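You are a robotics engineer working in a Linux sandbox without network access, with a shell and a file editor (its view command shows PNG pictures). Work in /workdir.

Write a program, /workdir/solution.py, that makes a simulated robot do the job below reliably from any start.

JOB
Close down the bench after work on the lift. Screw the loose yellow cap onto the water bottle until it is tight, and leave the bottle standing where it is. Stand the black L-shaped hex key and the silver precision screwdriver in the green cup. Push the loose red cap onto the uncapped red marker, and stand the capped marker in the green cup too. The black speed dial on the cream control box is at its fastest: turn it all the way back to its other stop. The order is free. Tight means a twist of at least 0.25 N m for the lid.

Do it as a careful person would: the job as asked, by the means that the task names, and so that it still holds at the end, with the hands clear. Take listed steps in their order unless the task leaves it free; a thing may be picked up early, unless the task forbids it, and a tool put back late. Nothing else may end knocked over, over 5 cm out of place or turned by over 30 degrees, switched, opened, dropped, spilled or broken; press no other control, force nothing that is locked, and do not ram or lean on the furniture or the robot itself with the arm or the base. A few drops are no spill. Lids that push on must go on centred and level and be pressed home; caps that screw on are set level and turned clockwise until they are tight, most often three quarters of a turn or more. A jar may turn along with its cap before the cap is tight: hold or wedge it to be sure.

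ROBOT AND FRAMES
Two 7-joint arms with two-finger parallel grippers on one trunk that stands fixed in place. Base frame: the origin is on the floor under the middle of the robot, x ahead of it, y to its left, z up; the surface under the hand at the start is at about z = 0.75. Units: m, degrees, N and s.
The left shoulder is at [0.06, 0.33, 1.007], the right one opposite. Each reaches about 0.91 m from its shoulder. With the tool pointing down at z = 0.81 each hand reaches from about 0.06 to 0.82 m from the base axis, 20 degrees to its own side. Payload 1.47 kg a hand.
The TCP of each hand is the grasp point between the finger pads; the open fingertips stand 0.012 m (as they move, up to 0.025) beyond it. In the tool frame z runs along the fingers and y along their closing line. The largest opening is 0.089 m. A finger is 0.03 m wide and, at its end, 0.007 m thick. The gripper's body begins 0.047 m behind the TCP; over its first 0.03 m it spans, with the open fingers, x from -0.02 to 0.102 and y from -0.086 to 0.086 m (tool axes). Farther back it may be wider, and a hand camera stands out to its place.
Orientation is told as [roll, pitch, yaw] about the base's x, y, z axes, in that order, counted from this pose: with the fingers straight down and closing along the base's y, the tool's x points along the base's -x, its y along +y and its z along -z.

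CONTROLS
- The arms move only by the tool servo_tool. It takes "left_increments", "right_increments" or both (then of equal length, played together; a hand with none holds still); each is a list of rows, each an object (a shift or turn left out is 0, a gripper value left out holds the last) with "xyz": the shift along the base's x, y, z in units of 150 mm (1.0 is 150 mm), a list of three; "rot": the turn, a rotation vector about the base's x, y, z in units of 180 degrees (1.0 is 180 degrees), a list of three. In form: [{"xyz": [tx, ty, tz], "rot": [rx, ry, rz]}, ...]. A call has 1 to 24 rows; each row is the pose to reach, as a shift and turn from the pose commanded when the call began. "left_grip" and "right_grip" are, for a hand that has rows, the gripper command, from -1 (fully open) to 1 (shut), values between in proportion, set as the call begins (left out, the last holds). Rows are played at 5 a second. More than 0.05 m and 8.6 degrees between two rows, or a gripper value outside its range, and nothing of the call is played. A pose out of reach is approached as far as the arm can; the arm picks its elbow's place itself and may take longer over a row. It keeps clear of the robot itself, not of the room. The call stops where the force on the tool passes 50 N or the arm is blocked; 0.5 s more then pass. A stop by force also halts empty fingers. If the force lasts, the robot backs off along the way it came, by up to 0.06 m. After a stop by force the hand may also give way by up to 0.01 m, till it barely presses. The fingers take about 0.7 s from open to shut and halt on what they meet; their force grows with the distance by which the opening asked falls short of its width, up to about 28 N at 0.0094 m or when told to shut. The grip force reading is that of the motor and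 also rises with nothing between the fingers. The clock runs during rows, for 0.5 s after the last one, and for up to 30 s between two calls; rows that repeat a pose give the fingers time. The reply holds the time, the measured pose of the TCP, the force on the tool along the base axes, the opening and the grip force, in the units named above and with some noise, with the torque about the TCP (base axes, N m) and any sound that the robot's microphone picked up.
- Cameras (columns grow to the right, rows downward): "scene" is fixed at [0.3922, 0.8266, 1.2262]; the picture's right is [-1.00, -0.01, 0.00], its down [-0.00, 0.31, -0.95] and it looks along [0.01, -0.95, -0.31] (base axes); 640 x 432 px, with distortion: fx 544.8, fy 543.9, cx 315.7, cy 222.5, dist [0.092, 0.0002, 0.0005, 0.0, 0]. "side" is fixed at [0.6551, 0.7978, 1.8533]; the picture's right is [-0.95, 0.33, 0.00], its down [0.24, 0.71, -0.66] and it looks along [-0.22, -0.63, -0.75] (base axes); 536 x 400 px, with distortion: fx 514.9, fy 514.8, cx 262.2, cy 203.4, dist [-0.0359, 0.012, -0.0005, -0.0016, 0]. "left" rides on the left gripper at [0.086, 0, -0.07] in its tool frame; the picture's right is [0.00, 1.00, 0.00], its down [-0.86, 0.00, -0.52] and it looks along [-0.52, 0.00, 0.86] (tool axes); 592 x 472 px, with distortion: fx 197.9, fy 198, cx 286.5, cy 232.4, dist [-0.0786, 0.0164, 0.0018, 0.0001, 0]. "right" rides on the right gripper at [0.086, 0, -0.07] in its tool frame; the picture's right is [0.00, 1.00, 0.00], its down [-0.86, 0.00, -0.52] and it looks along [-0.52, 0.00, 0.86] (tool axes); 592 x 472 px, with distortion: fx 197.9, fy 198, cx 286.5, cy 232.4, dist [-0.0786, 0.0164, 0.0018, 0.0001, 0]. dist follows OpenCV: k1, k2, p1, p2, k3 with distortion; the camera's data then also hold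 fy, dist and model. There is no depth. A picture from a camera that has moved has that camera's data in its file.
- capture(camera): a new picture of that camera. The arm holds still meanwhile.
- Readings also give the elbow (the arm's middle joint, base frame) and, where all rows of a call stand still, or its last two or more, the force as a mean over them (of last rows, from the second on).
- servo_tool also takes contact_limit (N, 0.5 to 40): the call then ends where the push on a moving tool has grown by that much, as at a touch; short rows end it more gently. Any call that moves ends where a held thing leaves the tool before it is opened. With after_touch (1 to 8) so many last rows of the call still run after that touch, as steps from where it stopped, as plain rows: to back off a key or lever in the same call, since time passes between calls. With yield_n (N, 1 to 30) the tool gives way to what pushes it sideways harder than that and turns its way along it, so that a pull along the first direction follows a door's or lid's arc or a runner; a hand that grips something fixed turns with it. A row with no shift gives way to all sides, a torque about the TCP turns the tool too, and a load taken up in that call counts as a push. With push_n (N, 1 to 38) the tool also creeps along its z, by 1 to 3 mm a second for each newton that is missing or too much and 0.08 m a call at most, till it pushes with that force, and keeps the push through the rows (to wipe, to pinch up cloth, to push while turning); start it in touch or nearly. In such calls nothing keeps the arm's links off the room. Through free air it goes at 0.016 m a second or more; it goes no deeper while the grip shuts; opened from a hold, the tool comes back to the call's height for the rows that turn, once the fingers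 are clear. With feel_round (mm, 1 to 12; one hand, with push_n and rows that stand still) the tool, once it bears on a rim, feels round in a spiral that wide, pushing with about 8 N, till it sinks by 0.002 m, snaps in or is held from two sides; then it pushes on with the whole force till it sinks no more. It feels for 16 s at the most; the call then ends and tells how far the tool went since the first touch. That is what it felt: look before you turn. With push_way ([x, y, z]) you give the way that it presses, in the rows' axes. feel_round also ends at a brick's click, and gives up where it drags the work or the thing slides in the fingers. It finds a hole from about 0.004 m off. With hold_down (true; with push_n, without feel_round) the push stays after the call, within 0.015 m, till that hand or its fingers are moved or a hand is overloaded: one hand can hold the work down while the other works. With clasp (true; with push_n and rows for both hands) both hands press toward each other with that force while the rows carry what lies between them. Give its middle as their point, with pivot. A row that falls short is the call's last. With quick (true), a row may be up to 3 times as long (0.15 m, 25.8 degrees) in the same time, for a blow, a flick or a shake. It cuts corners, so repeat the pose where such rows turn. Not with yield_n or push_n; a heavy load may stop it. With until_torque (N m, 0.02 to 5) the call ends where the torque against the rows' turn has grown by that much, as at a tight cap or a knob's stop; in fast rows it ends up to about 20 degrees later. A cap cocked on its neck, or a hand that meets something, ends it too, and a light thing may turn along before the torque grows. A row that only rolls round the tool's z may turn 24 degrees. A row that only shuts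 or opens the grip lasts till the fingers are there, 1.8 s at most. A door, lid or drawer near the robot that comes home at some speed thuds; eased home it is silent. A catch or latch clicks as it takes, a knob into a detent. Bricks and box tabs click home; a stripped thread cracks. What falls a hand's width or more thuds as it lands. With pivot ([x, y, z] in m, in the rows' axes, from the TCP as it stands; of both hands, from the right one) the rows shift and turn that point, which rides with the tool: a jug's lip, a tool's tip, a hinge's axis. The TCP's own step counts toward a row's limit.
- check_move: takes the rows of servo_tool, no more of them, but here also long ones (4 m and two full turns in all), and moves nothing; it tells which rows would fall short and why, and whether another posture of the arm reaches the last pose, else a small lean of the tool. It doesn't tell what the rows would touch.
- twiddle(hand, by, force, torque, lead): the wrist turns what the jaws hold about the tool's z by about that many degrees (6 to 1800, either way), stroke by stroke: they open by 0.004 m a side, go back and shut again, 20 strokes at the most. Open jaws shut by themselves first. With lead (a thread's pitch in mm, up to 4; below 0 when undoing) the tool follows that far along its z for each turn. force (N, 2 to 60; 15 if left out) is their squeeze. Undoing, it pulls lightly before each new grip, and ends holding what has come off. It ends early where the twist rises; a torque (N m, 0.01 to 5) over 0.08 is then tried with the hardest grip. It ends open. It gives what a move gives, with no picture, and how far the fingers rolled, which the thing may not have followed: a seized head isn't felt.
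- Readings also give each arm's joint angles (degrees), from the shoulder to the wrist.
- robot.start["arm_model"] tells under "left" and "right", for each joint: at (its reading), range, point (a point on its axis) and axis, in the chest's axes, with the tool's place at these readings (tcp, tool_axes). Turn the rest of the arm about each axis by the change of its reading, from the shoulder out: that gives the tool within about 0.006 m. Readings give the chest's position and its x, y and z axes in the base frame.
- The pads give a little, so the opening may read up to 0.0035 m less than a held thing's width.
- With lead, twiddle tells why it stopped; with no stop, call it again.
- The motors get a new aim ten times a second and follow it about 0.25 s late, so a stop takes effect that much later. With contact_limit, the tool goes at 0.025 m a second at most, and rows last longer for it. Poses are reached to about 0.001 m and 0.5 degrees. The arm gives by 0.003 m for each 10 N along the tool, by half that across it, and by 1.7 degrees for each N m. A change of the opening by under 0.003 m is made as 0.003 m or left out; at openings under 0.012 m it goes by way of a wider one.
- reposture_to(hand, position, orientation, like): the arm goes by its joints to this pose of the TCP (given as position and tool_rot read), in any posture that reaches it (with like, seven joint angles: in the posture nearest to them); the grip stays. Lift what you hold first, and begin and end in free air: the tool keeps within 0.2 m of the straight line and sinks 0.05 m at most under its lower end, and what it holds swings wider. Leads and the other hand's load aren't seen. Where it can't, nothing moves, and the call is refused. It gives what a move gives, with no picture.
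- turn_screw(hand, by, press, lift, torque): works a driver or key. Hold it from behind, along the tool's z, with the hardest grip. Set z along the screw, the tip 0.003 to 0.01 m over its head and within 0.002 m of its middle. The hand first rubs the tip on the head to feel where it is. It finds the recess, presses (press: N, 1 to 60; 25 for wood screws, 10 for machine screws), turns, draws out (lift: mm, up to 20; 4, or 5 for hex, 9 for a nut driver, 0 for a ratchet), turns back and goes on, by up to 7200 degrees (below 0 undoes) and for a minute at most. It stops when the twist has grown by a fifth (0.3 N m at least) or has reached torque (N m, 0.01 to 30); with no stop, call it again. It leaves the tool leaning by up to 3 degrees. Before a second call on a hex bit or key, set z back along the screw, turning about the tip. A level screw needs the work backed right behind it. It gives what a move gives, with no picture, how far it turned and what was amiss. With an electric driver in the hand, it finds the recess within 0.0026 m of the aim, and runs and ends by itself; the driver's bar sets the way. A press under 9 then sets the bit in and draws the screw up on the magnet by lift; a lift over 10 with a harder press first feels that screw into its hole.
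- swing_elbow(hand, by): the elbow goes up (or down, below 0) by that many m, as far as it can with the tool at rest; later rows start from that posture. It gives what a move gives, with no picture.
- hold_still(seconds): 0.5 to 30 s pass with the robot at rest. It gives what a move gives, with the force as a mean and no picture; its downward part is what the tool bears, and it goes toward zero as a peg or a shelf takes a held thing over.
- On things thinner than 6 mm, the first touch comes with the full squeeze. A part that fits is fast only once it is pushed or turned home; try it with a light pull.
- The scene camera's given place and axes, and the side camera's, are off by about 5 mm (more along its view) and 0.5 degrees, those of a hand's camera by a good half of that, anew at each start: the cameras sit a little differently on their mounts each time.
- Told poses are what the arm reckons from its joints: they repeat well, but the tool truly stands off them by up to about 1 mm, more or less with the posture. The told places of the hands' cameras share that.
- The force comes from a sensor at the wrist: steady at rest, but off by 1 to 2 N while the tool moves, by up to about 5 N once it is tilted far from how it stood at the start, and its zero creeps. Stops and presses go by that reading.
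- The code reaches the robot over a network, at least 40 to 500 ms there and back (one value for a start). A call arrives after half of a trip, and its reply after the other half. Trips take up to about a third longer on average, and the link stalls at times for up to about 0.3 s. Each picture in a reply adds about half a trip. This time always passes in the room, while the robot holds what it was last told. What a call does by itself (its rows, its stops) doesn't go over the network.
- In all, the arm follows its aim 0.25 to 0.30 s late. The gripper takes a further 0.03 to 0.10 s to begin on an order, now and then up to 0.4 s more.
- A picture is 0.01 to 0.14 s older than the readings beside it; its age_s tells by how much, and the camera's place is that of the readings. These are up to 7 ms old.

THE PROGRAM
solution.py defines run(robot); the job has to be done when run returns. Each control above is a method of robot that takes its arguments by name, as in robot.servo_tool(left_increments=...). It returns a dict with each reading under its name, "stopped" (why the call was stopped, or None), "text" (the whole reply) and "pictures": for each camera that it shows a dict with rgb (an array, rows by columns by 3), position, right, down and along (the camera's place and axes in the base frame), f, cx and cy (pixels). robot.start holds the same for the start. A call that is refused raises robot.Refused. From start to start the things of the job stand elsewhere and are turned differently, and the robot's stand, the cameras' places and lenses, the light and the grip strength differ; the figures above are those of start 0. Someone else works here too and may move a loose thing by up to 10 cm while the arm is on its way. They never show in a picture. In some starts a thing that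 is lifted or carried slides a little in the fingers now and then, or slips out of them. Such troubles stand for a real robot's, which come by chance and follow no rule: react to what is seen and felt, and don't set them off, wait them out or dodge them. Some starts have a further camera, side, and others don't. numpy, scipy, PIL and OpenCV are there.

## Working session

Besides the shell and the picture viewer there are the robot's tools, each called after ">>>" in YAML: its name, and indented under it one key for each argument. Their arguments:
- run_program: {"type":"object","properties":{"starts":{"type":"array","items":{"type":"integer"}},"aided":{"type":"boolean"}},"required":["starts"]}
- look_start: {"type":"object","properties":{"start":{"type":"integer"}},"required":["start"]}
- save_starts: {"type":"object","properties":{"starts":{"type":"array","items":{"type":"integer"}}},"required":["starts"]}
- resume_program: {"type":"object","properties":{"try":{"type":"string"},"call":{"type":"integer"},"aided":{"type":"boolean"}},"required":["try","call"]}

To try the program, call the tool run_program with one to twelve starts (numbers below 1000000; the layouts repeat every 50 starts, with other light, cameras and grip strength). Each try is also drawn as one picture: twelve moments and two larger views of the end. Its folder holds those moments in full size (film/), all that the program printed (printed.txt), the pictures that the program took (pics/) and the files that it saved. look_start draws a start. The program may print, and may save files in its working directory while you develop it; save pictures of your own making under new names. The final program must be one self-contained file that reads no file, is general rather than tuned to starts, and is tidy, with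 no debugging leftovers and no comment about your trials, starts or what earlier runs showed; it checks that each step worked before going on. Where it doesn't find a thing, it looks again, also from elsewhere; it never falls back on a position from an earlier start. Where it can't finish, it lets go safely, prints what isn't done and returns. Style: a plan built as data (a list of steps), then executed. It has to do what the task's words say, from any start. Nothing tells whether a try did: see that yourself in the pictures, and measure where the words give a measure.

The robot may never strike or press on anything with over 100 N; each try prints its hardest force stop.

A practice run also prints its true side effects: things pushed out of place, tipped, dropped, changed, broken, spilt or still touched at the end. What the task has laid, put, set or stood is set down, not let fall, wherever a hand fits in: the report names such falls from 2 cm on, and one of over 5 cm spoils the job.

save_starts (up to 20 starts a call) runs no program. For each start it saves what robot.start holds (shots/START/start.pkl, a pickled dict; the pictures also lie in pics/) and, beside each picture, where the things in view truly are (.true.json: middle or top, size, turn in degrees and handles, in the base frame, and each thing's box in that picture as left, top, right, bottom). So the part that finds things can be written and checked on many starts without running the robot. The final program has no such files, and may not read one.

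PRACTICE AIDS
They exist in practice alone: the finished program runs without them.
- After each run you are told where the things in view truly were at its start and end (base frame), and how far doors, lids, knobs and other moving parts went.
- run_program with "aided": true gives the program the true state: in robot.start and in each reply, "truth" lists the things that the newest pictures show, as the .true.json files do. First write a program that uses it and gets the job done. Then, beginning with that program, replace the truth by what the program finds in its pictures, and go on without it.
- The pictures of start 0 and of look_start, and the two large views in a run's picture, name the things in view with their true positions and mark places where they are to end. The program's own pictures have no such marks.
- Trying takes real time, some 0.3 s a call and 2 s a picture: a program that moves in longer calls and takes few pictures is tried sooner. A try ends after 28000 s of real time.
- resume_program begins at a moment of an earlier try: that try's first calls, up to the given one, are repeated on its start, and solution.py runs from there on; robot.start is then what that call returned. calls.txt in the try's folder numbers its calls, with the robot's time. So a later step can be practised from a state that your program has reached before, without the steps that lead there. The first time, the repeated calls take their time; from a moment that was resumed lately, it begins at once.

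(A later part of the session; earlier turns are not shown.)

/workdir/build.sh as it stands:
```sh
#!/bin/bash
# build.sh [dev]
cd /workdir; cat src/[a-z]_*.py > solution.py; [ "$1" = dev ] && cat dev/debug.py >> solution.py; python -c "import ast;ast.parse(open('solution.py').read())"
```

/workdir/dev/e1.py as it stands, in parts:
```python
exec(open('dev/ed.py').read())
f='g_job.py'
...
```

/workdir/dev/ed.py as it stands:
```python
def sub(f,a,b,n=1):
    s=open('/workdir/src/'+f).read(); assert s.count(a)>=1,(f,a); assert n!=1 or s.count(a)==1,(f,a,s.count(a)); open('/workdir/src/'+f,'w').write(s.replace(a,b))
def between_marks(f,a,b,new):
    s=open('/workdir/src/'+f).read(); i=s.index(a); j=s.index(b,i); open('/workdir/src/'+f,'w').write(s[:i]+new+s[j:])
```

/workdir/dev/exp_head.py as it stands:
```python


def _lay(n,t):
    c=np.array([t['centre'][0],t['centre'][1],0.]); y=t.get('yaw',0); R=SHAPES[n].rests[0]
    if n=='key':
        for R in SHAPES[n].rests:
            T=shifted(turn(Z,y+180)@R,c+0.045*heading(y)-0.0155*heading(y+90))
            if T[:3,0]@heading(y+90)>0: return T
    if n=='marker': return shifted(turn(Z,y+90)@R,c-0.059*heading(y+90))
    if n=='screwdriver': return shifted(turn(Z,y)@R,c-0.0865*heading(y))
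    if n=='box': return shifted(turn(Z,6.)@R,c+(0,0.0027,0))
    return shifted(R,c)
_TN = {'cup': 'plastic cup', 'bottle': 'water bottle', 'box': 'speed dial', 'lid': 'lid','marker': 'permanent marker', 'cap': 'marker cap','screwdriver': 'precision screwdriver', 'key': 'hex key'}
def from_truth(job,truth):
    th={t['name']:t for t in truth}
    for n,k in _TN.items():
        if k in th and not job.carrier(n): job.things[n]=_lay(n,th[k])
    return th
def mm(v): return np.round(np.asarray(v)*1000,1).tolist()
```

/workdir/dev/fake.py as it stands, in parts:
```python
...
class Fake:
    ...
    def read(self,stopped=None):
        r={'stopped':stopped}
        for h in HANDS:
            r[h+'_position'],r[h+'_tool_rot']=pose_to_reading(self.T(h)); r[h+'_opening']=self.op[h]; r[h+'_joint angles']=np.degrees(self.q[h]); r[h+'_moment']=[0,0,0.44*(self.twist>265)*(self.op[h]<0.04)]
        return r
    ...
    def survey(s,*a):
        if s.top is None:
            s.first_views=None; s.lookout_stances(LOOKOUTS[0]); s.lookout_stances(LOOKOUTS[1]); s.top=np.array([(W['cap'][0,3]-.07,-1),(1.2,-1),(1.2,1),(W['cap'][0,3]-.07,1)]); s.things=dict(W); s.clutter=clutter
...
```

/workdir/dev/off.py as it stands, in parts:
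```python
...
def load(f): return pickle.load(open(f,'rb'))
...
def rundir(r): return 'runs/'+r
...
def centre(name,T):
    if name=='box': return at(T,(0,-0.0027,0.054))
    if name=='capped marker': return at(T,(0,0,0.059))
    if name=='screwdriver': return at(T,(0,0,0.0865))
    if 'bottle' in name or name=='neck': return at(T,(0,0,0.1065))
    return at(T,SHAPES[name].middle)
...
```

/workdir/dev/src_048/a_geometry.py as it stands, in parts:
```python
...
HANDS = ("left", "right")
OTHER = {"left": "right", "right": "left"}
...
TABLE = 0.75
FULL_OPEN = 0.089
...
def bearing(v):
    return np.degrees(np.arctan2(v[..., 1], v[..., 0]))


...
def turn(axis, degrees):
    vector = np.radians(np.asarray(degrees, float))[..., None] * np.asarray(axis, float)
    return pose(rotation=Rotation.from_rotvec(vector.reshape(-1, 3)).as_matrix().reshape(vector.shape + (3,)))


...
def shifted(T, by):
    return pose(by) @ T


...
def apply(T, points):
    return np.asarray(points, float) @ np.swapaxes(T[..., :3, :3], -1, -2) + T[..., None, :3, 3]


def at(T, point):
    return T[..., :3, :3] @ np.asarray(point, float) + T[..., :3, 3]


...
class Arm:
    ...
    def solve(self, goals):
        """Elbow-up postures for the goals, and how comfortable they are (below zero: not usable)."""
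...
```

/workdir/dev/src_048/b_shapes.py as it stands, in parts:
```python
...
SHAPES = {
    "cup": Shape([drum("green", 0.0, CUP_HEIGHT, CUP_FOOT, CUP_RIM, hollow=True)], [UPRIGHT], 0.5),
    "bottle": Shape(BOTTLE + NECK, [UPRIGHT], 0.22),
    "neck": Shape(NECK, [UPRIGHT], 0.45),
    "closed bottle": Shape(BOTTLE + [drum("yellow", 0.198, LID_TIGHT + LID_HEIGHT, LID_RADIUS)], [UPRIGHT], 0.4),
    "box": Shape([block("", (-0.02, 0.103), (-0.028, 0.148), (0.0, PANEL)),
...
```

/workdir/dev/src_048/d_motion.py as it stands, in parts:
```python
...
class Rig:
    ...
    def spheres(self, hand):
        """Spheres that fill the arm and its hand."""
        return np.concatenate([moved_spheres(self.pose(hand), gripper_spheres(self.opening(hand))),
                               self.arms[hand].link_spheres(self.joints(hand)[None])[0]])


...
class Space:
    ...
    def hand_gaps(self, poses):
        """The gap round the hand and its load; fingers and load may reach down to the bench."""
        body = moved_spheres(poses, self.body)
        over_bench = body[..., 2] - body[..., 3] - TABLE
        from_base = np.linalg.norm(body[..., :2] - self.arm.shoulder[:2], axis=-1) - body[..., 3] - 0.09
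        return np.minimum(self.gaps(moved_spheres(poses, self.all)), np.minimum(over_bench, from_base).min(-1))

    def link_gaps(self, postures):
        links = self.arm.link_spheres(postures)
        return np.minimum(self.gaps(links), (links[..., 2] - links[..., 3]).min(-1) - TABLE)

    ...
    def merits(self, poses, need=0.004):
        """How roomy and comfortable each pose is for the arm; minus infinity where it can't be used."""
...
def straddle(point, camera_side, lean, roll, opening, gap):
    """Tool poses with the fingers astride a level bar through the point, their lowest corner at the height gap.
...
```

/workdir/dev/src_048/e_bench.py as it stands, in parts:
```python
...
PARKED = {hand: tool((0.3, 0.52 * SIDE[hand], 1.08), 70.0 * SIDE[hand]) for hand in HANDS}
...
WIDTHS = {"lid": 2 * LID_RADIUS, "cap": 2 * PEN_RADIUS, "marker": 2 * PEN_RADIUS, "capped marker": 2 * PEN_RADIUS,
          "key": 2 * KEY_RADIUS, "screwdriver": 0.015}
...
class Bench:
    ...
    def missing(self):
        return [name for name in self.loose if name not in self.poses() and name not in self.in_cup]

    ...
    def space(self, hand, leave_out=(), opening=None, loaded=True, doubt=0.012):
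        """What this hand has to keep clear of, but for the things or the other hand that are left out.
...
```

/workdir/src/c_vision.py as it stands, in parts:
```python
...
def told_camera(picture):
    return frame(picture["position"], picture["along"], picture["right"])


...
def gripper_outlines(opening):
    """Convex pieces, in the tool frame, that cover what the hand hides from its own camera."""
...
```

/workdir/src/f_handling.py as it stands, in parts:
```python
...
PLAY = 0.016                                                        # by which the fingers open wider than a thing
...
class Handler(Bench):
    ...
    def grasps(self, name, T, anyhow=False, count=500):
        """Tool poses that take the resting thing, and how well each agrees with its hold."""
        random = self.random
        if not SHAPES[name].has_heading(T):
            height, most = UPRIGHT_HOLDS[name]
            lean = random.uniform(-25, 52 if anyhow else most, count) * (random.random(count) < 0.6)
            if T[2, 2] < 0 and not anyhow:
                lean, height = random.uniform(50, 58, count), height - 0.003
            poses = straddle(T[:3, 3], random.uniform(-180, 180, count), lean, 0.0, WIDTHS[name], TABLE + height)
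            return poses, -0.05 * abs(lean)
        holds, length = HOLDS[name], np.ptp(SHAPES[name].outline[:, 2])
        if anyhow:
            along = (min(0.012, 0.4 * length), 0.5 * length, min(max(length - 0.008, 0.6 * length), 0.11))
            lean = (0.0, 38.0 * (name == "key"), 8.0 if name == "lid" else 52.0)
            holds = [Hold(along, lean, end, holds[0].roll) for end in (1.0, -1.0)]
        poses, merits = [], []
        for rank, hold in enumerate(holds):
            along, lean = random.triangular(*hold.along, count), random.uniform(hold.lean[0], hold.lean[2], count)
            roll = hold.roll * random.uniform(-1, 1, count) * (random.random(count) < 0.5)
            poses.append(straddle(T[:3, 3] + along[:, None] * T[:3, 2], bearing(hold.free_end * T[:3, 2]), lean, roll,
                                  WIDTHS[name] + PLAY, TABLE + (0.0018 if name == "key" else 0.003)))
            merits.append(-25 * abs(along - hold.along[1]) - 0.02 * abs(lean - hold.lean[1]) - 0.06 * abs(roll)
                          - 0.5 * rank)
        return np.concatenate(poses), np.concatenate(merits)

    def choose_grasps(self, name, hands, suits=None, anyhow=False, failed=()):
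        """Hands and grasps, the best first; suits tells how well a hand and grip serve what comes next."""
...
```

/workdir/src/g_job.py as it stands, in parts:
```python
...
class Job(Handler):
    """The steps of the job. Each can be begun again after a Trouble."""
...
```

```bash
cd /workdir && cat dev/off.py; cat dev/fake.py; ls runs/050_start45/pics | head -12; cat dev/debug.py | head -80
```

```text
"""Offline: rebuild the job and its views from the pickles of a dev run."""
import sys,pickle,json,glob,time
exec(''.join(open(f).read() for f in sorted(glob.glob('src/[a-z]_*.py'))))
exec(open('dev/exp_head.py').read())
def load(f): return pickle.load(open(f,'rb'))
S0=load('shots/0/start.pkl')
def rundir(r): return 'runs/'+r
def job_at(r,*ns):
    """job as it was at the last of the looks, and the views"""
    ds=[load(rundir(r)+'/s%03d.pkl'%n) for n in ns]; d=ds[-1]
    class R: start={**S0,**d['state']}
    job=Job(R); job.__dict__.update(d['job']); job.rig.state.update(d['state'])
    job.truth={}
    for x in ds: job.truth.update(x['truth'])
    def st(s):
        if len(s)==5: return s
        h,pic,T,p=s; return (h,pic,T,p[:7],p[7:]) if h=='left' else (h,pic,T,p[7:14],p[:7]+p[14:])
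    return job,[job.view(*st(x['stance'])) for x in ds]
def centre(name,T):
    if name=='box': return at(T,(0,-0.0027,0.054))
    if name=='capped marker': return at(T,(0,0,0.059))
    if name=='screwdriver': return at(T,(0,0,0.0865))
    if 'bottle' in name or name=='neck': return at(T,(0,0,0.1065))
    return at(T,SHAPES[name].middle)
_TN.update({'capped marker':'permanent marker','closed bottle':'water bottle','neck':'water bottle'})
def err(job,name,T):
    t=job.truth.get(_TN[name]); return None if t is None or T is None else mm(centre(name,T)-t['centre'])
def cue_image(v):
    m=v.cues(); im=np.zeros(v.rgb.shape,np.float32)
    for k,c in(('steel',(110,110,110)),('pale',(145,145,145)),('red',(0,0,255)),('yellow',(0,255,255)),('green',(0,200,0)),('blue',(255,60,0))): im+=m[k][...,None]*np.array(c)
    im[v.backed==0]=im[v.backed==0]*0.7+(60,50,0); im[v.seen==0]=im[v.seen==0]*0.5+(80,0,80); return im.clip(0,255).astype(np.uint8)
def tile(v,items,size=380,cue=False,focus=0,pad=25):
    """crop round items[focus] with all items=(name,T) drawn"""
    im=cue_image(v) if cue else v.rgb[...,::-1].astype(np.uint8)
    p=v.project(apply(items[focus][1],SHAPES[items[focus][0]].outline)); p=np.clip(p,0,v.rgb.shape[1::-1]); c=(p.min(0)+p.max(0))/2; s=np.ptp(p,axis=0).max()+2*pad; k=size/s
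    M=np.array([[k,0,size/2-k*c[0]],[0,k,size/2-k*c[1]]]); im=cv2.warpAffine(im,M,(size,size),flags=cv2.INTER_CUBIC)
    for j,(n,T) in enumerate(items):
        for piece in pieces_of(n,T):
            if v.depth(piece).min()>0.01:
                q=v.project(piece)@M[:,:2].T+M[:,2]; cv2.polylines(im,[cv2.convexHull(np.round(np.clip(q,-4000,4000)*16).astype(np.int32))],True,[(255,0,255),(255,255,0),(0,255,0)][j%3],1,cv2.LINE_AA,4)
    return im
def sheet(ims,n=4,out='dev/m.png'):
    ims=list(ims)
    while len(ims)%n: ims.append(ims[0]*0)
    cv2.imwrite(out,np.vstack([np.hstack(ims[k:k+n]) for k in range(0,len(ims),n)]))
def truth_of(i):
    th={}
    for f in glob.glob(f'shots/{i}/pics/*.true.json'):
        for t in json.load(open(f))['things']: th[t['name']]=t
    return th
def looks_of(d): return sorted(int(f.split('/')[-1][1:-4]) for f in glob.glob(d+'/s*.pkl'))
"""Kinematic stand-in for the robot, with true poses in place of pictures: tests the planning only."""
import sys,pickle,json,glob,time,traceback
exec(''.join(open(f).read() for f in sorted(glob.glob('src/[a-z]_*.py'))))
S0=pickle.load(open('shots/0/start.pkl','rb'))
def truth_of(i):
    th={}
    for f in glob.glob(f'shots/{i}/pics/*.true.json'):
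        for t in json.load(open(f))['things']: th[t['name']]=t
    return th
def lay(n,c,y,rest=0):
    c=np.array([c[0],c[1],0.]); R=SHAPES[n].rests[rest]
    if n=='key':
        T=shifted(turn(Z,y+180)@R,c+0.045*heading(y)-0.0155*heading(y+90))
        return T if rest or T[:3,0]@heading(y+90)>0 else lay(n,c,y,1)
    if n=='marker': return shifted(turn(Z,y+90)@R,c-0.059*heading(y+90))
    if n=='screwdriver': return shifted(turn(Z,y)@R,c-0.0865*heading(y))
    if n=='box': return shifted(turn(Z,6.)@R,c+(0,0.0027,0))
    return shifted(R,c)
def layout(i):
    rng=np.random.default_rng(i)
    if i<40:
        th=truth_of(i); off=np.array(th['marker cap']['centre'][:2])-(0.37,0.261)
    else: off=np.array([rng.choice([-.05,0,.05]),rng.choice([0,-.05,-.1])])
    W={n:lay(n,np.array(p)+off,-90) for n,p in dict(marker=(.449,.1),cap=(.37,.261),lid=(.65,-.1),box=(.742,.097)).items()}
    clutter=np.concatenate([block('',(x+off[0]-.024,x+off[0]+.024),(y+off[1]-.024,y+off[1]+.024),(TABLE+.015,TABLE+h)).spheres[:,:3] for x,y,h in((.65,.3,.075),(.73,.315,.09),(.81,.3,.11))])
    if i<40:
        for n,t in dict(cup='plastic cup',bottle='water bottle',key='hex key',screwdriver='precision screwdriver').items(): W[n]=lay(n,th[t]['centre'],th[t]['yaw'])
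    else:
        for n,(x0,x1,y0,y1),g in(('bottle',(.36,.58,-.22,.24),.03),('cup',(.4,.6,-.1,.35),.026),('key',(.34,.58,.02,.52),.025),('screwdriver',(.35,.6,-.38,-.08),.025)):
            while True:
                T=lay(n,rng.uniform((x0,y0),(x1,y1))+off,rng.uniform(-180,180))
                pts=np.concatenate([apply(V,SHAPES[m].spheres[:,:3]) for m,V in W.items()]+[clutter])[:,:2]
                if cKDTree(pts).query(apply(T,SHAPES[n].spheres[:,:3])[:,:2])[0].min()>g+0.008: break
            W[n]=T
    return W,clutter
class Fake:
    class Refused(Exception): pass
    def __init__(self):
        self.start=dict(S0); self.arms={h:Arm(S0,h) for h in HANDS}; self.q={h:np.radians(S0[h+'_joint angles']) for h in HANDS}
        self.op={h:FULL_OPEN for h in HANDS}; self.n=self.rows=0; self.width=0; self.twist=0; self.start.update(self.read()); self.worst=0
    def T(self,h): return self.arms[h].forward(self.q[h][None])[0][0]
    def read(self,stopped=None):
        r={'stopped':stopped}
        for h in HANDS:
            r[h+'_position'],r[h+'_tool_rot']=pose_to_reading(self.T(h)); r[h+'_opening']=self.op[h]; r[h+'_joint angles']=np.degrees(self.q[h]); r[h+'_moment']=[0,0,0.44*(self.twist>265)*(self.op[h]<0.04)]
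        return r
    def capture(self,camera): return {'pictures':S0['pictures']}
    def check_move(self,**k): return {}
    def hold_still(self,seconds): return self.read()
    def reposture_to(self,hand,position,orientation,like): self.q[hand]=np.radians(like); self.jumps=getattr(self,'jumps',0)+1; return self.read()
    def servo_tool(self,**k):
        self.n+=1; h='left' if 'left_increments' in k else 'right'; T0=last=self.T(h); arm=self.arms[h]
        if h+'_grip' in k: self.op[h]=(1-k[h+'_grip'])/2*FULL_OPEN or self.width
        for row in k[h+'_increments']:
            T=pose(T0[:3,3]+0.15*np.array(row['xyz']),Rotation.from_rotvec(np.pi*np.array(row['rot'])).as_matrix()@T0[:3,:3]); self.rows+=1
            a,b=difference(last,T); assert np.linalg.norm(a)<0.05 and np.degrees(np.linalg.norm(b))<8.6,('row too long',a,b); last=T
            q,e=arm.approach(self.q[h][None],T[None],4); self.q[h]=np.clip(q[0],arm.low,arm.high)
            err=np.linalg.norm(difference(self.T(h),T)[0])+.3*np.linalg.norm(difference(self.T(h),T)[1])
            if err>0.003 and not self.worst: self.worst=1; print('   SHORT',h,np.degrees(q[0]).round(),[f.name for f in traceback.extract_stack()[3:-2]])
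            if 'push_n' in k and 'until_torque' in k:
                self.twist+=8
                if self.twist>265: return self.read('torque')
        return self.read()
def leaning(s,n,*a):
    if n!='screwdriver' or 'capped marker' in s.in_cup: return 1.0,s.in_cup[n]
    r=np.random.default_rng(int(1e6*abs(s.things['cup'][0,3]))+SEED); a=r.uniform(0,360)
    if SEED==0:
        ps=[at(s.things[m],0.03*Z)-s.things['cup'][:3,3] for m in('marker','cap') if m in s.things]
        if ps: a=bearing(min(ps,key=np.linalg.norm))
    return 1.0,standing_in_cup(SHAPES[n],1.0,heading(a+180+r.uniform(-70,70))*r.uniform(0,0.018),heading(a)*0.028,0.0)
SEED=int(sys.argv[2]) if len(sys.argv)>2 else 0
def stub(robot,W,clutter,log):
    def survey(s,*a):
        if s.top is None:
            s.first_views=None; s.lookout_stances(LOOKOUTS[0]); s.lookout_stances(LOOKOUTS[1]); s.top=np.array([(W['cap'][0,3]-.07,-1),(1.2,-1),(1.2,1),(W['cap'][0,3]-.07,1)]); s.things=dict(W); s.clutter=clutter
    Bench.survey=survey; Bench.stance=lambda s,h,p:None; Bench.look=lambda s,h:1; Bench.refit=lambda s,n,v,*a:s.things[n]; Bench.notice_changes=lambda *a:0
    Bench.refit_load=lambda *a:1.0; Job.refit_bottle=lambda s,v:s.things['bottle']; Bench.without_others=lambda s,v,*a:v
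    Job.without_ring=lambda s,v:v; globals()["patches_of"]=lambda *a:[1]; Job.lid_on_neck=lambda s:s.things.get('lid'); Job.sits_well=lambda s,T:True
    def rd(s,h): s.nd=getattr(s,'nd',0)+1; s.dial=s.dial if s.nd<2 else 35; return True
    Job.read_dial=rd; robot.start['heard']='snap'; Job.push_cap=lambda s,m,c,feel:s.shift(c,-0.036*s.carried(m)[:3,2]) or True
    Job.look_at_cap=lambda s,m,c,afresh:(s.carried(m),s.carried(c)); Job.find_in_cup=leaning
    class V:
        def cover(s,*a): return np.zeros((9,9),np.uint8)
        def unglared(s,*a): return s
    Bench.look=lambda s,h:V(); globals()['cup_evidence']=lambda *a:np.zeros((3,9,9))
    g=globals(); g['match_of']=lambda *a:1.0; g['refine']=lambda sh,T,*a,**k:T
    def wrap(cls,name,before=None,after=None):
        f=ORIG.setdefault(name,getattr(cls,name))
        def w(s,*a,**k):
            if before: before(s,*a)
            r=f(s,*a,**k)
            if after: after(s,r,*a)
            return r
        setattr(cls,name,w)
    def setw(w): robot.width=w
    wrap(Handler,'close_in',lambda s,h,n,g:setw(WIDTHS[n]),lambda s,r,h,n,g:log.append('%s:%s%d/%.0f'%(n[:4],h[0],np.degrees(np.arccos(min(1,-s.rig.pose(h)[2,2]))),1e3*s.space(h,[n]).hand_gaps(s.rig.pose(h)))))
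    wrap(Job,'hold_bottle',lambda *a:setw(0.062),lambda s,r,h:log.append('hold:%s%d'%(h[0],bearing(s.rig.pose(h)[:3,2]))))
    wrap(Job,'grip_lid',lambda *a:setw(0.032),lambda *a:log.append('+')); wrap(Handler,'set_down',lambda s,h,*a:log.append('RELAY'))
    wrap(Job,'dial_strokes',None,lambda s,r,h:len(r[0]) and log.append('dial:%s%d,%d'%(h[0],np.degrees(np.arccos(-r[0][0,0,2,2])),r[2][0])))
    wrap(Job,"aim_over_cup",None,lambda s,r,h,*a:r is not None and log.append('cup:%s%d/%.0f'%(h[0],np.degrees(np.arccos(-r[2,2])),1e3*s.space(h,loaded=False,opening=s.rig.opening(h)+.01,doubt=0.0).hand_gaps(r))))
    wrap(Handler,'slide',None,lambda s,r,h:log.append('SLID' if r else 'NOSLIDE')); wrap(Bench,'watch',None,lambda s,r,*a:r is None and log.append('NOWATCH'))
    wrap(Handler,'lift_inward',None,lambda s,r,h:log.append('in%s%.0f'%('+' if r else '-',100*inset(s.top,apply(s.carried(h),SHAPES[s.held[h][0]].outline)).min())))
ORIG={}
if __name__=='__main__':
    import io,contextlib
    for i in eval(sys.argv[1]):
        W,clutter=layout(i); robot=Fake(); log=[]; stub(robot,W,clutter,log); t0=time.time(); out=io.StringIO()
        with contextlib.redirect_stdout(out): run(robot)
        print(i,'%.0fs %dc %dr %dj'%(time.time()-t0,robot.n,robot.rows,getattr(robot,'jumps',0)),' '.join(log))
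        for l in dict.fromkeys(out.getvalue().splitlines()):
            if not l.startswith('done'): print('    ',l)
        sys.stdout.flush()
000_left.json
000_left.png
000_right.json
000_right.png
000_scene.json
000_scene.png
000_side.json
000_side.png
005_left.json
005_left.png
010_right.json
010_right.png


# ================================================================ DEV ONLY
import pickle as _pk, time as _time, functools as _ft, traceback as _tb
_D = dict(n=0, truth={}, job=None, depth=0, t0=_time.time(), ncall=0, pend=[])
_TN = {'cup': 'plastic cup', 'bottle': 'water bottle', 'closed bottle': 'water bottle', 'box': 'speed dial', 'lid': 'lid',
       'marker': 'permanent marker', 'capped marker': 'permanent marker', 'cap': 'marker cap',
       'screwdriver': 'precision screwdriver', 'key': 'hex key'}
_log = open('log.txt', 'w')
def _p(*a):
    j = _D['job']; t = j.rig.state.get('t', 0) if j else 0
    print('%3d %5.0f' % (_D['ncall'], t), ' ' * _D['depth'] + ' '.join(str(x) for x in a), file=_log, flush=True)
def _r(v, k=1000, d=1): return np.round(np.asarray(v, float) * k, d).tolist()
def _centre(name, T):
    if name == 'box': return at(T, (0, -0.0027, 0.054))
    if name == 'capped marker': return at(T, (0, 0, 0.059))
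    if name == 'screwdriver': return at(T, (0, 0, 0.0865))
    if name in ('bottle', 'closed bottle'): return at(T, (0, 0, 0.1065))
    return at(T, SHAPES[name].middle)
def _err(name, T):
    t = _D['truth'].get(_TN[name])
    if T is None: return 'None (true %s)' % (t and t['centre'])
    s = 'at %s' % _r(_centre(name, T), 1000, 0)
    if t:
        s += ' err %s' % _r(_centre(name, T) - t['centre'])
        if name == 'box': s += ' head %.1f dialyaw %s' % (bearing(T[:3, 0]), t.get('now'))
        elif SHAPES[name].has_heading(T) and abs(T[2, 2]) < 0.3:
            s += ' dyaw %.1f' % ((bearing(T[:3, 2]) - t['yaw'] - {'key': 180, 'screwdriver': 0}.get(name, 90) + 180) % 360 - 180)
        else: s += ' tilt %.0f/%s' % (np.degrees(np.arccos(min(1, abs(T[2, 2])))), t.get('tilt'))
    return s
def _flush():
    j = _D['job']
    for n, view in _D['pend']:
        im = cv2.resize(view.rgb.astype(np.uint8)[..., ::-1], None, fx=2, fy=2, interpolation=cv2.INTER_CUBIC)
        for name, T in j.poses().items():
            for piece in pieces_of(name, T):
                if view.depth(piece).min() > 0.01:
                    h = cv2.convexHull(np.round(np.clip(view.project(piece) * 2 + 0.5, -4000, 4000) * 16).astype(np.int32))
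                    cv2.polylines(im, [h], True, (255, 0, 255), 1, cv2.LINE_AA, 4)
        cv2.imwrite('o%03d.jpg' % n, im, [cv2.IMWRITE_JPEG_QUALITY, 85])
    _D['pend'] = []
_call = Rig.call
def _call2(self, name, **k):
    if name != 'capture' and _D['job'] and _D['pend']: _flush()
    before = {h: self.pose(h) for h in HANDS}
    _D['ncall'] += 1
    try: r = _call(self, name, **k)
    except Trouble as e:
        _p('  . REFUSED', e, k.get('hand') and (np.degrees(self.joints(k['hand'])).round().tolist(), np.round(k['like']).tolist(), _r(self.pose(k['hand'])[:3, 3], 1000, 0), _r(k['position'], 1000, 0))); raise
    for t in r.get('truth', []) if name == 'capture' else []: _D['truth'][t['name']] = t
    if name == 'servo_tool':
        h = 'left' if 'left_increments' in k else 'right'
        opts = {a: b for a, b in k.items() if 'increments' not in a}
        for a in r:
            if 'leant' in a: _p('LEANT', a)
        if r['stopped'] or r.get('heard') or 'out of reach' in r['text'] or set(opts) - {'contact_limit', h + '_grip'} or opts.get(h + '_grip') == 1:
            _p('  .', h[0], len(k[h + '_increments']), 'rows', {a: np.round(b, 2).tolist() for a, b in opts.items()}, '->', _r(self.pose(h)[:3, 3]), 'op', _r(self.opening(h)),
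               'F', r[h + '_ft_force'], 'M', r[h + '_moment'], str(r['stopped'])[:40], r.get('heard', ''), [str(v)[:110] for a, v in r.items() if 'out of reach' in a])
    if name == 'check_move' and any('fall short' in a for a in r): _p('  . check', r['text'][:130])
    if name == 'reposture_to': _p('  . repost', k['hand'][0], r['stopped'], np.round(np.degrees(self.joints(k['hand'])) - k['like']).tolist())
    return r
Rig.call = _call2
def _wrap(cls, name, after=None, enter=True):
    f = getattr(cls, name)
    def w(s, *a, **k):
        _D['job'] = s
        if enter: _p(name, *[x for x in a if isinstance(x, (str, float))])
        _D['depth'] += enter
        try: r = f(s, *a, **k)
        except Trouble as e:
            if enter and not hasattr(e, 'told'): e.told = _p('TROUBLE', e)
            raise
        except Exception as e:
            if not hasattr(e, 'told'): e.told = _p('CRASH', _tb.format_exc()[-1200:])
            raise
        finally: _D['depth'] -= enter
        if after: after(s, r, *a)
        return r
    setattr(cls, name, w)
_stance = Bench.stance
```

>>> save_starts:
  starts: [40,41,42,43,44,45,46,47,48,49]

```text
shots/40: start.pkl, pics/000_scene.true.json, pics/000_right.true.json, pics/000_left.true.json, pics/000_side.true.json
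shots/41: start.pkl, pics/000_scene.true.json, pics/000_right.true.json, pics/000_left.true.json, pics/000_side.true.json
shots/42: start.pkl, pics/000_scene.true.json, pics/000_right.true.json, pics/000_left.true.json, pics/000_side.true.json
shots/43: start.pkl, pics/000_scene.true.json, pics/000_right.true.json, pics/000_left.true.json, pics/000_side.true.json
shots/44: start.pkl, pics/000_scene.true.json, pics/000_right.true.json, pics/000_left.true.json, pics/000_side.true.json
shots/45: start.pkl, pics/000_scene.true.json, pics/000_right.true.json, pics/000_left.true.json, pics/000_side.true.json
shots/46: start.pkl, pics/000_scene.true.json, pics/000_right.true.json, pics/000_left.true.json, pics/000_side.true.json
shots/47: start.pkl, pics/000_scene.true.json, pics/000_right.true.json, pics/000_left.true.json, pics/000_side.true.json
shots/48: start.pkl, pics/000_scene.true.json, pics/000_right.true.json, pics/000_left.true.json, pics/000_side.true.json
shots/49: start.pkl, pics/000_scene.true.json, pics/000_right.true.json, pics/000_left.true.json, pics/000_side.true.json
```

```bash
cd /workdir && sed -i 's/if i<40:/if i<50:/g' dev/fake.py && cat > dev/rep45.py <<'E'
exec(open('dev/off.py').read())
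from PIL import Image
# replay the first survey of an unaided run from its pictures
r=sys.argv[1]; st=int(r.split('start')[1]); S=load(f'shots/{st}/start.pkl')
class R: start=S
job=Job(R)
def pic(f):
    p=json.load(open(f)); p['rgb']=np.array(Image.open(f[:-5]+'.png').convert('RGB')); return p
fs=[f for f in sorted(glob.glob(rundir(r)+'/pics/*.json')) if ('left' in f or 'right' in f) and 'true' not in f and '/000_' not in f][:4]
stances=list(job.first_stances)
for f in fs:
    h='left' if 'left' in f else 'right'; p=pic(f); T=told_camera(p)@np.linalg.inv(job.mounts[h])
    stances.append((h,p,T,[apply(T,x) for x in gripper_outlines(FULL_OPEN)],[]))
it=iter([stances[2:4],stances[4:6]]); job.lookout_stances=lambda l: next(it,[])
job.survey()
print(job.top.round(3).tolist(), job.missing())
for n,T in job.things.items(): print(n,centre(n,T).round(3),round(float(bearing(T[:3,2]))))
T=job.things['key']; pts=apply(T,SHAPES['key'].spheres[:,:3]); d=cKDTree(pts).query(job.clutter)[0]
print('clutter near key',(d<0.08).sum(),job.clutter[d<0.08].min(0,initial=9).round(3),job.clutter[d<0.08].max(0,initial=0).round(3),d.min())
for anyhow in (False,True):
    poses,m=job.grasps('key',T,anyhow)
    for h in HANDS:
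        sp=job.space(h,['key',OTHER[h]],WIDTHS['key']+PLAY); g=sp.hand_gaps(poses); q,c=sp.arm.solve(poses); lg=sp.link_gaps(q)
        print(anyhow,h,'gap ok',(g>0.004).sum(),'comfort ok',(c>0).sum(),'link ok',(lg>0.015).sum(),'all',np.isfinite(sp.merits(poses)).sum(),'choices',len(job.choose_grasps('key',[h],None,anyhow)))
pickle.dump({k:v for k,v in job.__dict__.items() if k in('things','clutter','top')},open('dev/s45.pkl','wb'))
E
python dev/rep45.py 050_start45; python dev/fake.py "[45]"
```

```text
[[1.075, 0.835], [0.5, 0.85], [0.325, 0.85], [0.305, 0.84], [0.3, -0.625], [1.03, -0.63], [1.195, -0.525], [1.195, 0.515]] []
cup [0.424 0.142 0.8  ] 0
box [0.743 0.045 0.804] 0
bottle [0.556 0.011 0.856] 0
marker [0.449 0.051 0.759] -1
lid [ 0.649 -0.151  0.756] 0
cap [0.37  0.213 0.773] 0
screwdriver [ 0.511 -0.265  0.758] -97
key [0.35  0.358 0.753] 172
clutter near key 0 [9. 9. 9.] [0. 0. 0.] 0.25412333951413757
False left gap ok 0 comfort ok 0 link ok 500 all 0 choices 0
False right gap ok 0 comfort ok 500 link ok 0 all 0 choices 0
True left gap ok 836 comfort ok 0 link ok 1000 all 0 choices 0
True right gap ok 693 comfort ok 401 link ok 549 all 0 choices 0
45 57s 131c 1253r 3j lid:r0/40 in-33 hold:l-97 + dial:l21,6 dial:r21,9 mark:r50/17 in+11 RELAY cap:r0/29 in+13 RELAY scre:r38/35 in-20 cup:r48/12 mark:l8/38 in-12 cap:r0/40 in-30 cup:r6/13
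     stand the hex key in the cup: found no way to pick up the key
     NOT done: stand the hex key in the cup
```

View /workdir/runs/050_start45/pics/005_left.png

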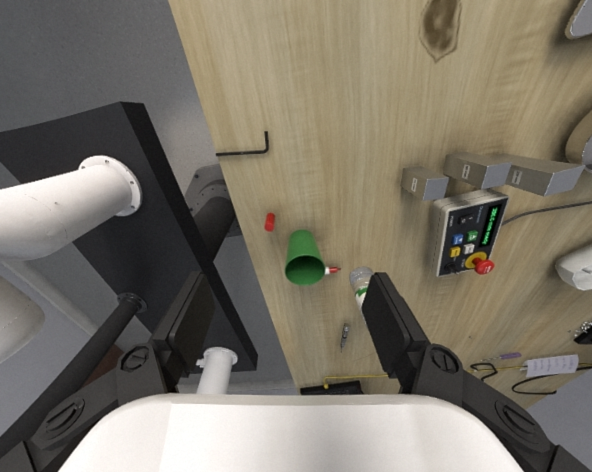

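```bash
cd /workdir && cat > dev/q45.py <<'E'
exec(open('dev/off.py').read())
S=load('shots/45/start.pkl')
class R: start=S
job=Job(R); job.__dict__.update(load('dev/s45.pkl'))
T=job.things['key']; print(T.round(3))
for h in HANDS: print(h,np.degrees(job.rig.arms[h].low).round(),np.degrees(job.rig.arms[h].high).round())
for h in HANDS:
  sp=job.space(h,['key',OTHER[h]],WIDTHS['key']+PLAY)
  for along in (0.084,0.045,0.012):
    for end in (-1,1):
        for lean in (-20,0,20,35,50):
            P=straddle(T[:3,3]+along*T[:3,2],bearing(end*T[:3,2]),np.array([lean],float),0.0,0.0216,TABLE+0.0018)
            q,c=sp.arm.solve(P)
            if along==0.045: continue
            print(h,along,end,lean,P[0,:3,3].round(3),np.degrees(q[0]).round(),'c %.2f'%c[0],'hand %.3f link %.3f'%(sp.hand_gaps(P)[0],sp.link_gaps(q)[0]))
E
python dev/q45.py
```

```text
[[ 0.133  0.    -0.991  0.393]
 [ 0.991  0.     0.133  0.337]
 [ 0.    -1.     0.     0.753]
 [ 0.     0.     0.     1.   ]]
left [-175. -116. -175.   -3. -175.  -95. -175.] [175. 118. 175. 181. 175. 178. 175.]
right [-175. -116. -175.   -3. -175.  -95. -175.] [175. 118. 175. 181. 175. 178. 175.]
left 0.084 -1 -20 [0.304 0.349 0.78 ] [ -2.  -5.   0. 157.  -4.  48.  -6.] c 0.05 hand 0.037 link 0.040
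left 0.084 -1 0 [0.309 0.348 0.777] [ -4. -18.   0. 173.   0.  25. -12.] c -0.23 hand 0.035 link 0.040
left 0.084 -1 20 [0.315 0.348 0.78 ] [  8. -23. -13. 187.  13.  -4. -25.] c -0.47 hand 0.033 link 0.040
left 0.084 -1 35 [0.307 0.349 0.781] [  80.  -23. -102.  193.    3.  -48.  -39.] c -0.97 hand -0.027 link 0.040
left 0.084 -1 50 [0.3   0.35  0.779] [-23. -83. -28. 216.  38.   9. -80.] c -0.98 hand -0.071 link 0.040
left 0.084 1 -20 [0.315 0.348 0.78 ] [  8. -23. -13. 187.  13.  -4. 155.] c -0.47 hand 0.033 link 0.040
left 0.084 1 0 [0.309 0.348 0.777] [ -4. -18.  -0. 173.   0.  25. 168.] c -0.23 hand 0.035 link 0.040
left 0.084 1 20 [0.304 0.349 0.78 ] [ -2.  -5.   0. 157.  -4.  48. 174.] c -0.07 hand 0.037 link 0.040
left 0.084 1 35 [0.311 0.348 0.781] [ -0.   9.  -0. 142.  -5.  64. 176.] c -0.10 hand 0.035 link 0.040
left 0.084 1 50 [0.319 0.347 0.779] [  1.  23.  -0. 128.  -5.  79. 177.] c -0.11 hand 0.030 link 0.040
left 0.012 -1 -20 [0.375 0.34  0.78 ] [ -0.   6.  -0. 143.  -3.  51.  -5.] c 0.30 hand 0.037 link 0.040
left 0.012 -1 0 [0.381 0.339 0.777] [ -2.  -4.   0. 159.   0.  25.  -9.] c 0.01 hand 0.035 link 0.040
left 0.012 -1 20 [0.386 0.338 0.78 ] [ 34.  -8. -36. 173.  11.  -7. -20.] c -0.26 hand 0.037 link 0.040
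left 0.012 -1 35 [0.379 0.339 0.781] [ 44.  19. -61. 178. -37. -50.  16.] c -1.01 hand 0.035 link 0.040
left 0.012 -1 50 [0.371 0.34  0.779] [ 113.  -54. -136.  180.   -6.  -78.  -53.] c -1.50 hand -0.011 link 0.040
left 0.012 1 -20 [0.386 0.338 0.78 ] [ 34.  -8. -36. 173.  11.  -7. 160.] c -0.26 hand 0.037 link 0.040
left 0.012 1 0 [0.381 0.339 0.777] [ -2.  -4.  -0. 159.   0.  25. 171.] c -0.01 hand 0.035 link 0.040
left 0.012 1 20 [0.375 0.34  0.78 ] [ -0.   6.  -0. 143.  -3.  51. 175.] c -0.08 hand 0.037 link 0.040
left 0.012 1 35 [0.383 0.339 0.781] [  1.  19.  -0. 127.  -4.  69. 176.] c -0.10 hand 0.035 link 0.040
left 0.012 1 50 [0.39  0.338 0.779] [  2.  33.  -0. 111.  -4.  86. 177.] c -0.11 hand 0.030 link 0.040
right 0.084 -1 -20 [0.304 0.349 0.78 ] [61. 76. 11. 29.  8. 81. 71.] c -1.00 hand 0.037 link 0.040
right 0.084 -1 0 [0.309 0.348 0.777] [70. 74.  0. 32. -0. 75. 77.] c -0.01 hand 0.035 link -0.001
right 0.084 -1 20 [0.315 0.348 0.78 ] [ 77.  66.  -5.  47. -16.  65.  90.] c 0.27 hand -0.018 link -0.018
right 0.084 -1 35 [0.307 0.349 0.781] [ 84.  67.  -9.  49. -29.  65. 101.] c 0.30 hand -0.027 link -0.036
right 0.084 -1 50 [0.3   0.35  0.779] [ 89.  73. -12.  45. -41.  71. 110.] c 0.23 hand -0.025 link -0.027
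right 0.084 1 -20 [0.315 0.348 0.78 ] [ 77.  66.  -5.  47. -16.  65. -90.] c 0.27 hand -0.018 link -0.018
right 0.084 1 0 [0.309 0.348 0.777] [  70.   74.    0.   32.   -0.   75. -103.] c -0.00 hand 0.035 link -0.001
right 0.084 1 20 [0.304 0.349 0.78 ] [  61.   76.   11.   29.    8.   81. -109.] c -1.00 hand 0.037 link 0.040
right 0.084 1 35 [0.311 0.348 0.781] [  52.   73.   22.   40.   11.   80. -114.] c -1.00 hand 0.035 link 0.040
right 0.084 1 50 [0.319 0.347 0.779] [  47.   77.   24.   38.   19.   86. -118.] c -1.00 hand 0.030 link 0.038
right 0.012 -1 -20 [0.375 0.34  0.78 ] [55. 70. 12. 40.  6. 76. 66.] c -1.00 hand 0.037 link 0.040
right 0.012 -1 0 [0.381 0.339 0.777] [64. 73.  0. 34. -0. 73. 72.] c -1.00 hand 0.035 link 0.040
right 0.012 -1 20 [0.386 0.338 0.78 ] [ 71.  74.  -6.  34. -15.  69.  83.] c 0.04 hand 0.037 link 0.009
right 0.012 -1 35 [0.379 0.339 0.781] [ 78.  70. -10.  45. -29.  63.  95.] c 0.23 hand -0.017 link -0.041
right 0.012 -1 50 [0.371 0.34  0.779] [ 83.  73. -13.  46. -42.  66. 106.] c 0.24 hand -0.021 link -0.031
right 0.012 1 -20 [0.386 0.338 0.78 ] [ 71.  74.  -6.  34. -15.  68. -97.] c 0.04 hand 0.037 link 0.009
right 0.012 1 0 [0.381 0.339 0.777] [  64.   73.    0.   34.   -0.   73. -108.] c -1.00 hand 0.035 link 0.040
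right 0.012 1 20 [0.375 0.34  0.78 ] [  55.   70.   12.   40.    6.   76. -114.] c -1.00 hand 0.037 link 0.040
right 0.012 1 35 [0.383 0.339 0.781] [  49.   73.   17.   38.   13.   83. -118.] c -1.00 hand 0.035 link 0.040
right 0.012 1 50 [0.39  0.338 0.779] [  44.   76.   20.   36.   19.   90. -121.] c -1.00 hand 0.030 link 0.040
```

```bash
cd /workdir && cp -r src dev/src_050 && python - <<'E'
exec(open('dev/ed.py').read())
sub('f_handling.py','''            lean = (0.0, 38.0 * (name == "key"), 8.0 if name == "lid" else 52.0)
''','''            lean = (-8.0, 0.0, 8.0) if name == "lid" else (-24.0, 38.0 * (name == "key"), 52.0)
''')
E
nproc; python dev/fake.py "[45]"
cat > dev/holes.py <<'E'
"""Where on the bench is there no grasp at all for a lying thing?"""
import importlib.util,sys
exec(open('dev/fake.py').read().split("if __name__")[0].replace("SEED=int(sys.argv[2]) if len(sys.argv)>2 else 0","SEED=0"))
name=sys.argv[1]; robot=Fake(); job=Job(robot); rng=np.random.default_rng(1)
job.top=np.array([(.25,-1),(1.2,-1),(1.2,1),(.25,1)])
for h in HANDS: 
    q,_=robot.arms[h].solve(PARKED[h][None]); robot.q[h]=q[0]
job.rig.state.update(robot.read())
bad=0;n=0
for k in range(int(sys.argv[2])):
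    c=rng.uniform((.26,-.5),(.42,.5)); y=rng.uniform(-180,180); rest=SHAPES[name].rests[-1 if name in('lid','cap') and k%2 else 0]
    T=turn(Z,y)@rest; T=shifted(T,np.r_[c,0]-at(T,SHAPES[name].middle)*(1,1,0))
    if apply(T,SHAPES[name].outline)[:,0].min()<.245: continue
    job.things={name:T}; n+=1
    if job.choose_grasps(name,HANDS): continue
    if not job.choose_grasps(name,HANDS,None,True): bad+=1; print(name,'none at',c.round(3),round(y),'lying' if abs(T[2,2])<.9 else 'upright',flush=True)
print(name,bad,'of',n)
E
for n in key screwdriver marker cap lid; do OMP_NUM_THREADS=1 timeout 500 python dev/holes.py $n 300 > dev/h_$n.txt 2>&1 & done; wait; tail -n 25 dev/h_*.txt
```

```text
2
45 55s 174c 1707r 2j lid:r0/40 in-33 hold:l-97 + dial:l21,6 dial:r21,9 key:l21/37 SLID key:l46/32 in-13 cup:l31/8 mark:l11/14 in+12 RELAY cap:r0/26 in+14 RELAY scre:r38/35 in-20 cup:r47/12 mark:l9/38 in-17 cap:r0/40 in-12 cup:r4/14
==> dev/h_cap.txt <==
cap 0 of 293

==> dev/h_key.txt <==
key 0 of 257

==> dev/h_lid.txt <==
lid none at [ 0.333 -0.366] -35 lying
lid none at [ 0.304 -0.339] 169 lying
lid none at [ 0.264 -0.434] 167 lying
lid none at [0.282 0.484] -179 lying
lid none at [ 0.267 -0.432] -151 lying
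lid none at [ 0.328 -0.377] 168 lying
lid none at [0.306 0.447] 166 lying
lid none at [0.35 0.37] -109 lying
lid none at [ 0.271 -0.41 ] 120 lying
lid none at [0.341 0.43 ] -96 lying
lid none at [ 0.319 -0.383] 9 lying
lid none at [ 0.266 -0.455] 133 lying
lid none at [0.272 0.371] 133 lying
lid none at [0.291 0.413] 170 lying
lid none at [0.285 0.473] 149 lying
lid none at [ 0.266 -0.366] 110 lying
lid 16 of 299

==> dev/h_marker.txt <==
marker 0 of 246

==> dev/h_screwdriver.txt <==
screwdriver 0 of 224
```

```bash
cd /workdir && python - <<'E'
exec(open('dev/ed.py').read())
sub('f_handling.py','''            lean = (-8.0, 0.0, 8.0) if name == "lid" else (-24.0, 38.0 * (name == "key"), 52.0)
''','''            lean = (-24.0, 38.0 * (name == "key"), 8.0 if name == "lid" else 52.0)
''')
E
OMP_NUM_THREADS=1 timeout 400 python dev/holes.py lid 200; ./build.sh dev
sed -e "s/('key',(.34,.58,.02,.52),.025),('screwdriver',(.35,.6,-.38,-.08),.025)/('key',(.335,.40,.15,.56),.025),('screwdriver',(.36,.42,-.4,-.1),.025)/" dev/fake.py > dev/fake_edge.py; diff dev/fake.py dev/fake_edge.py | wc -l
(OMP_NUM_THREADS=1 nohup python dev/fake_edge.py "range(300,340)" > dev/f2.txt 2>&1 &)
```

```text
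lid none at [ 0.267 -0.432] -151 lying
lid none at [ 0.271 -0.41 ] 120 lying
lid 2 of 200
4
```

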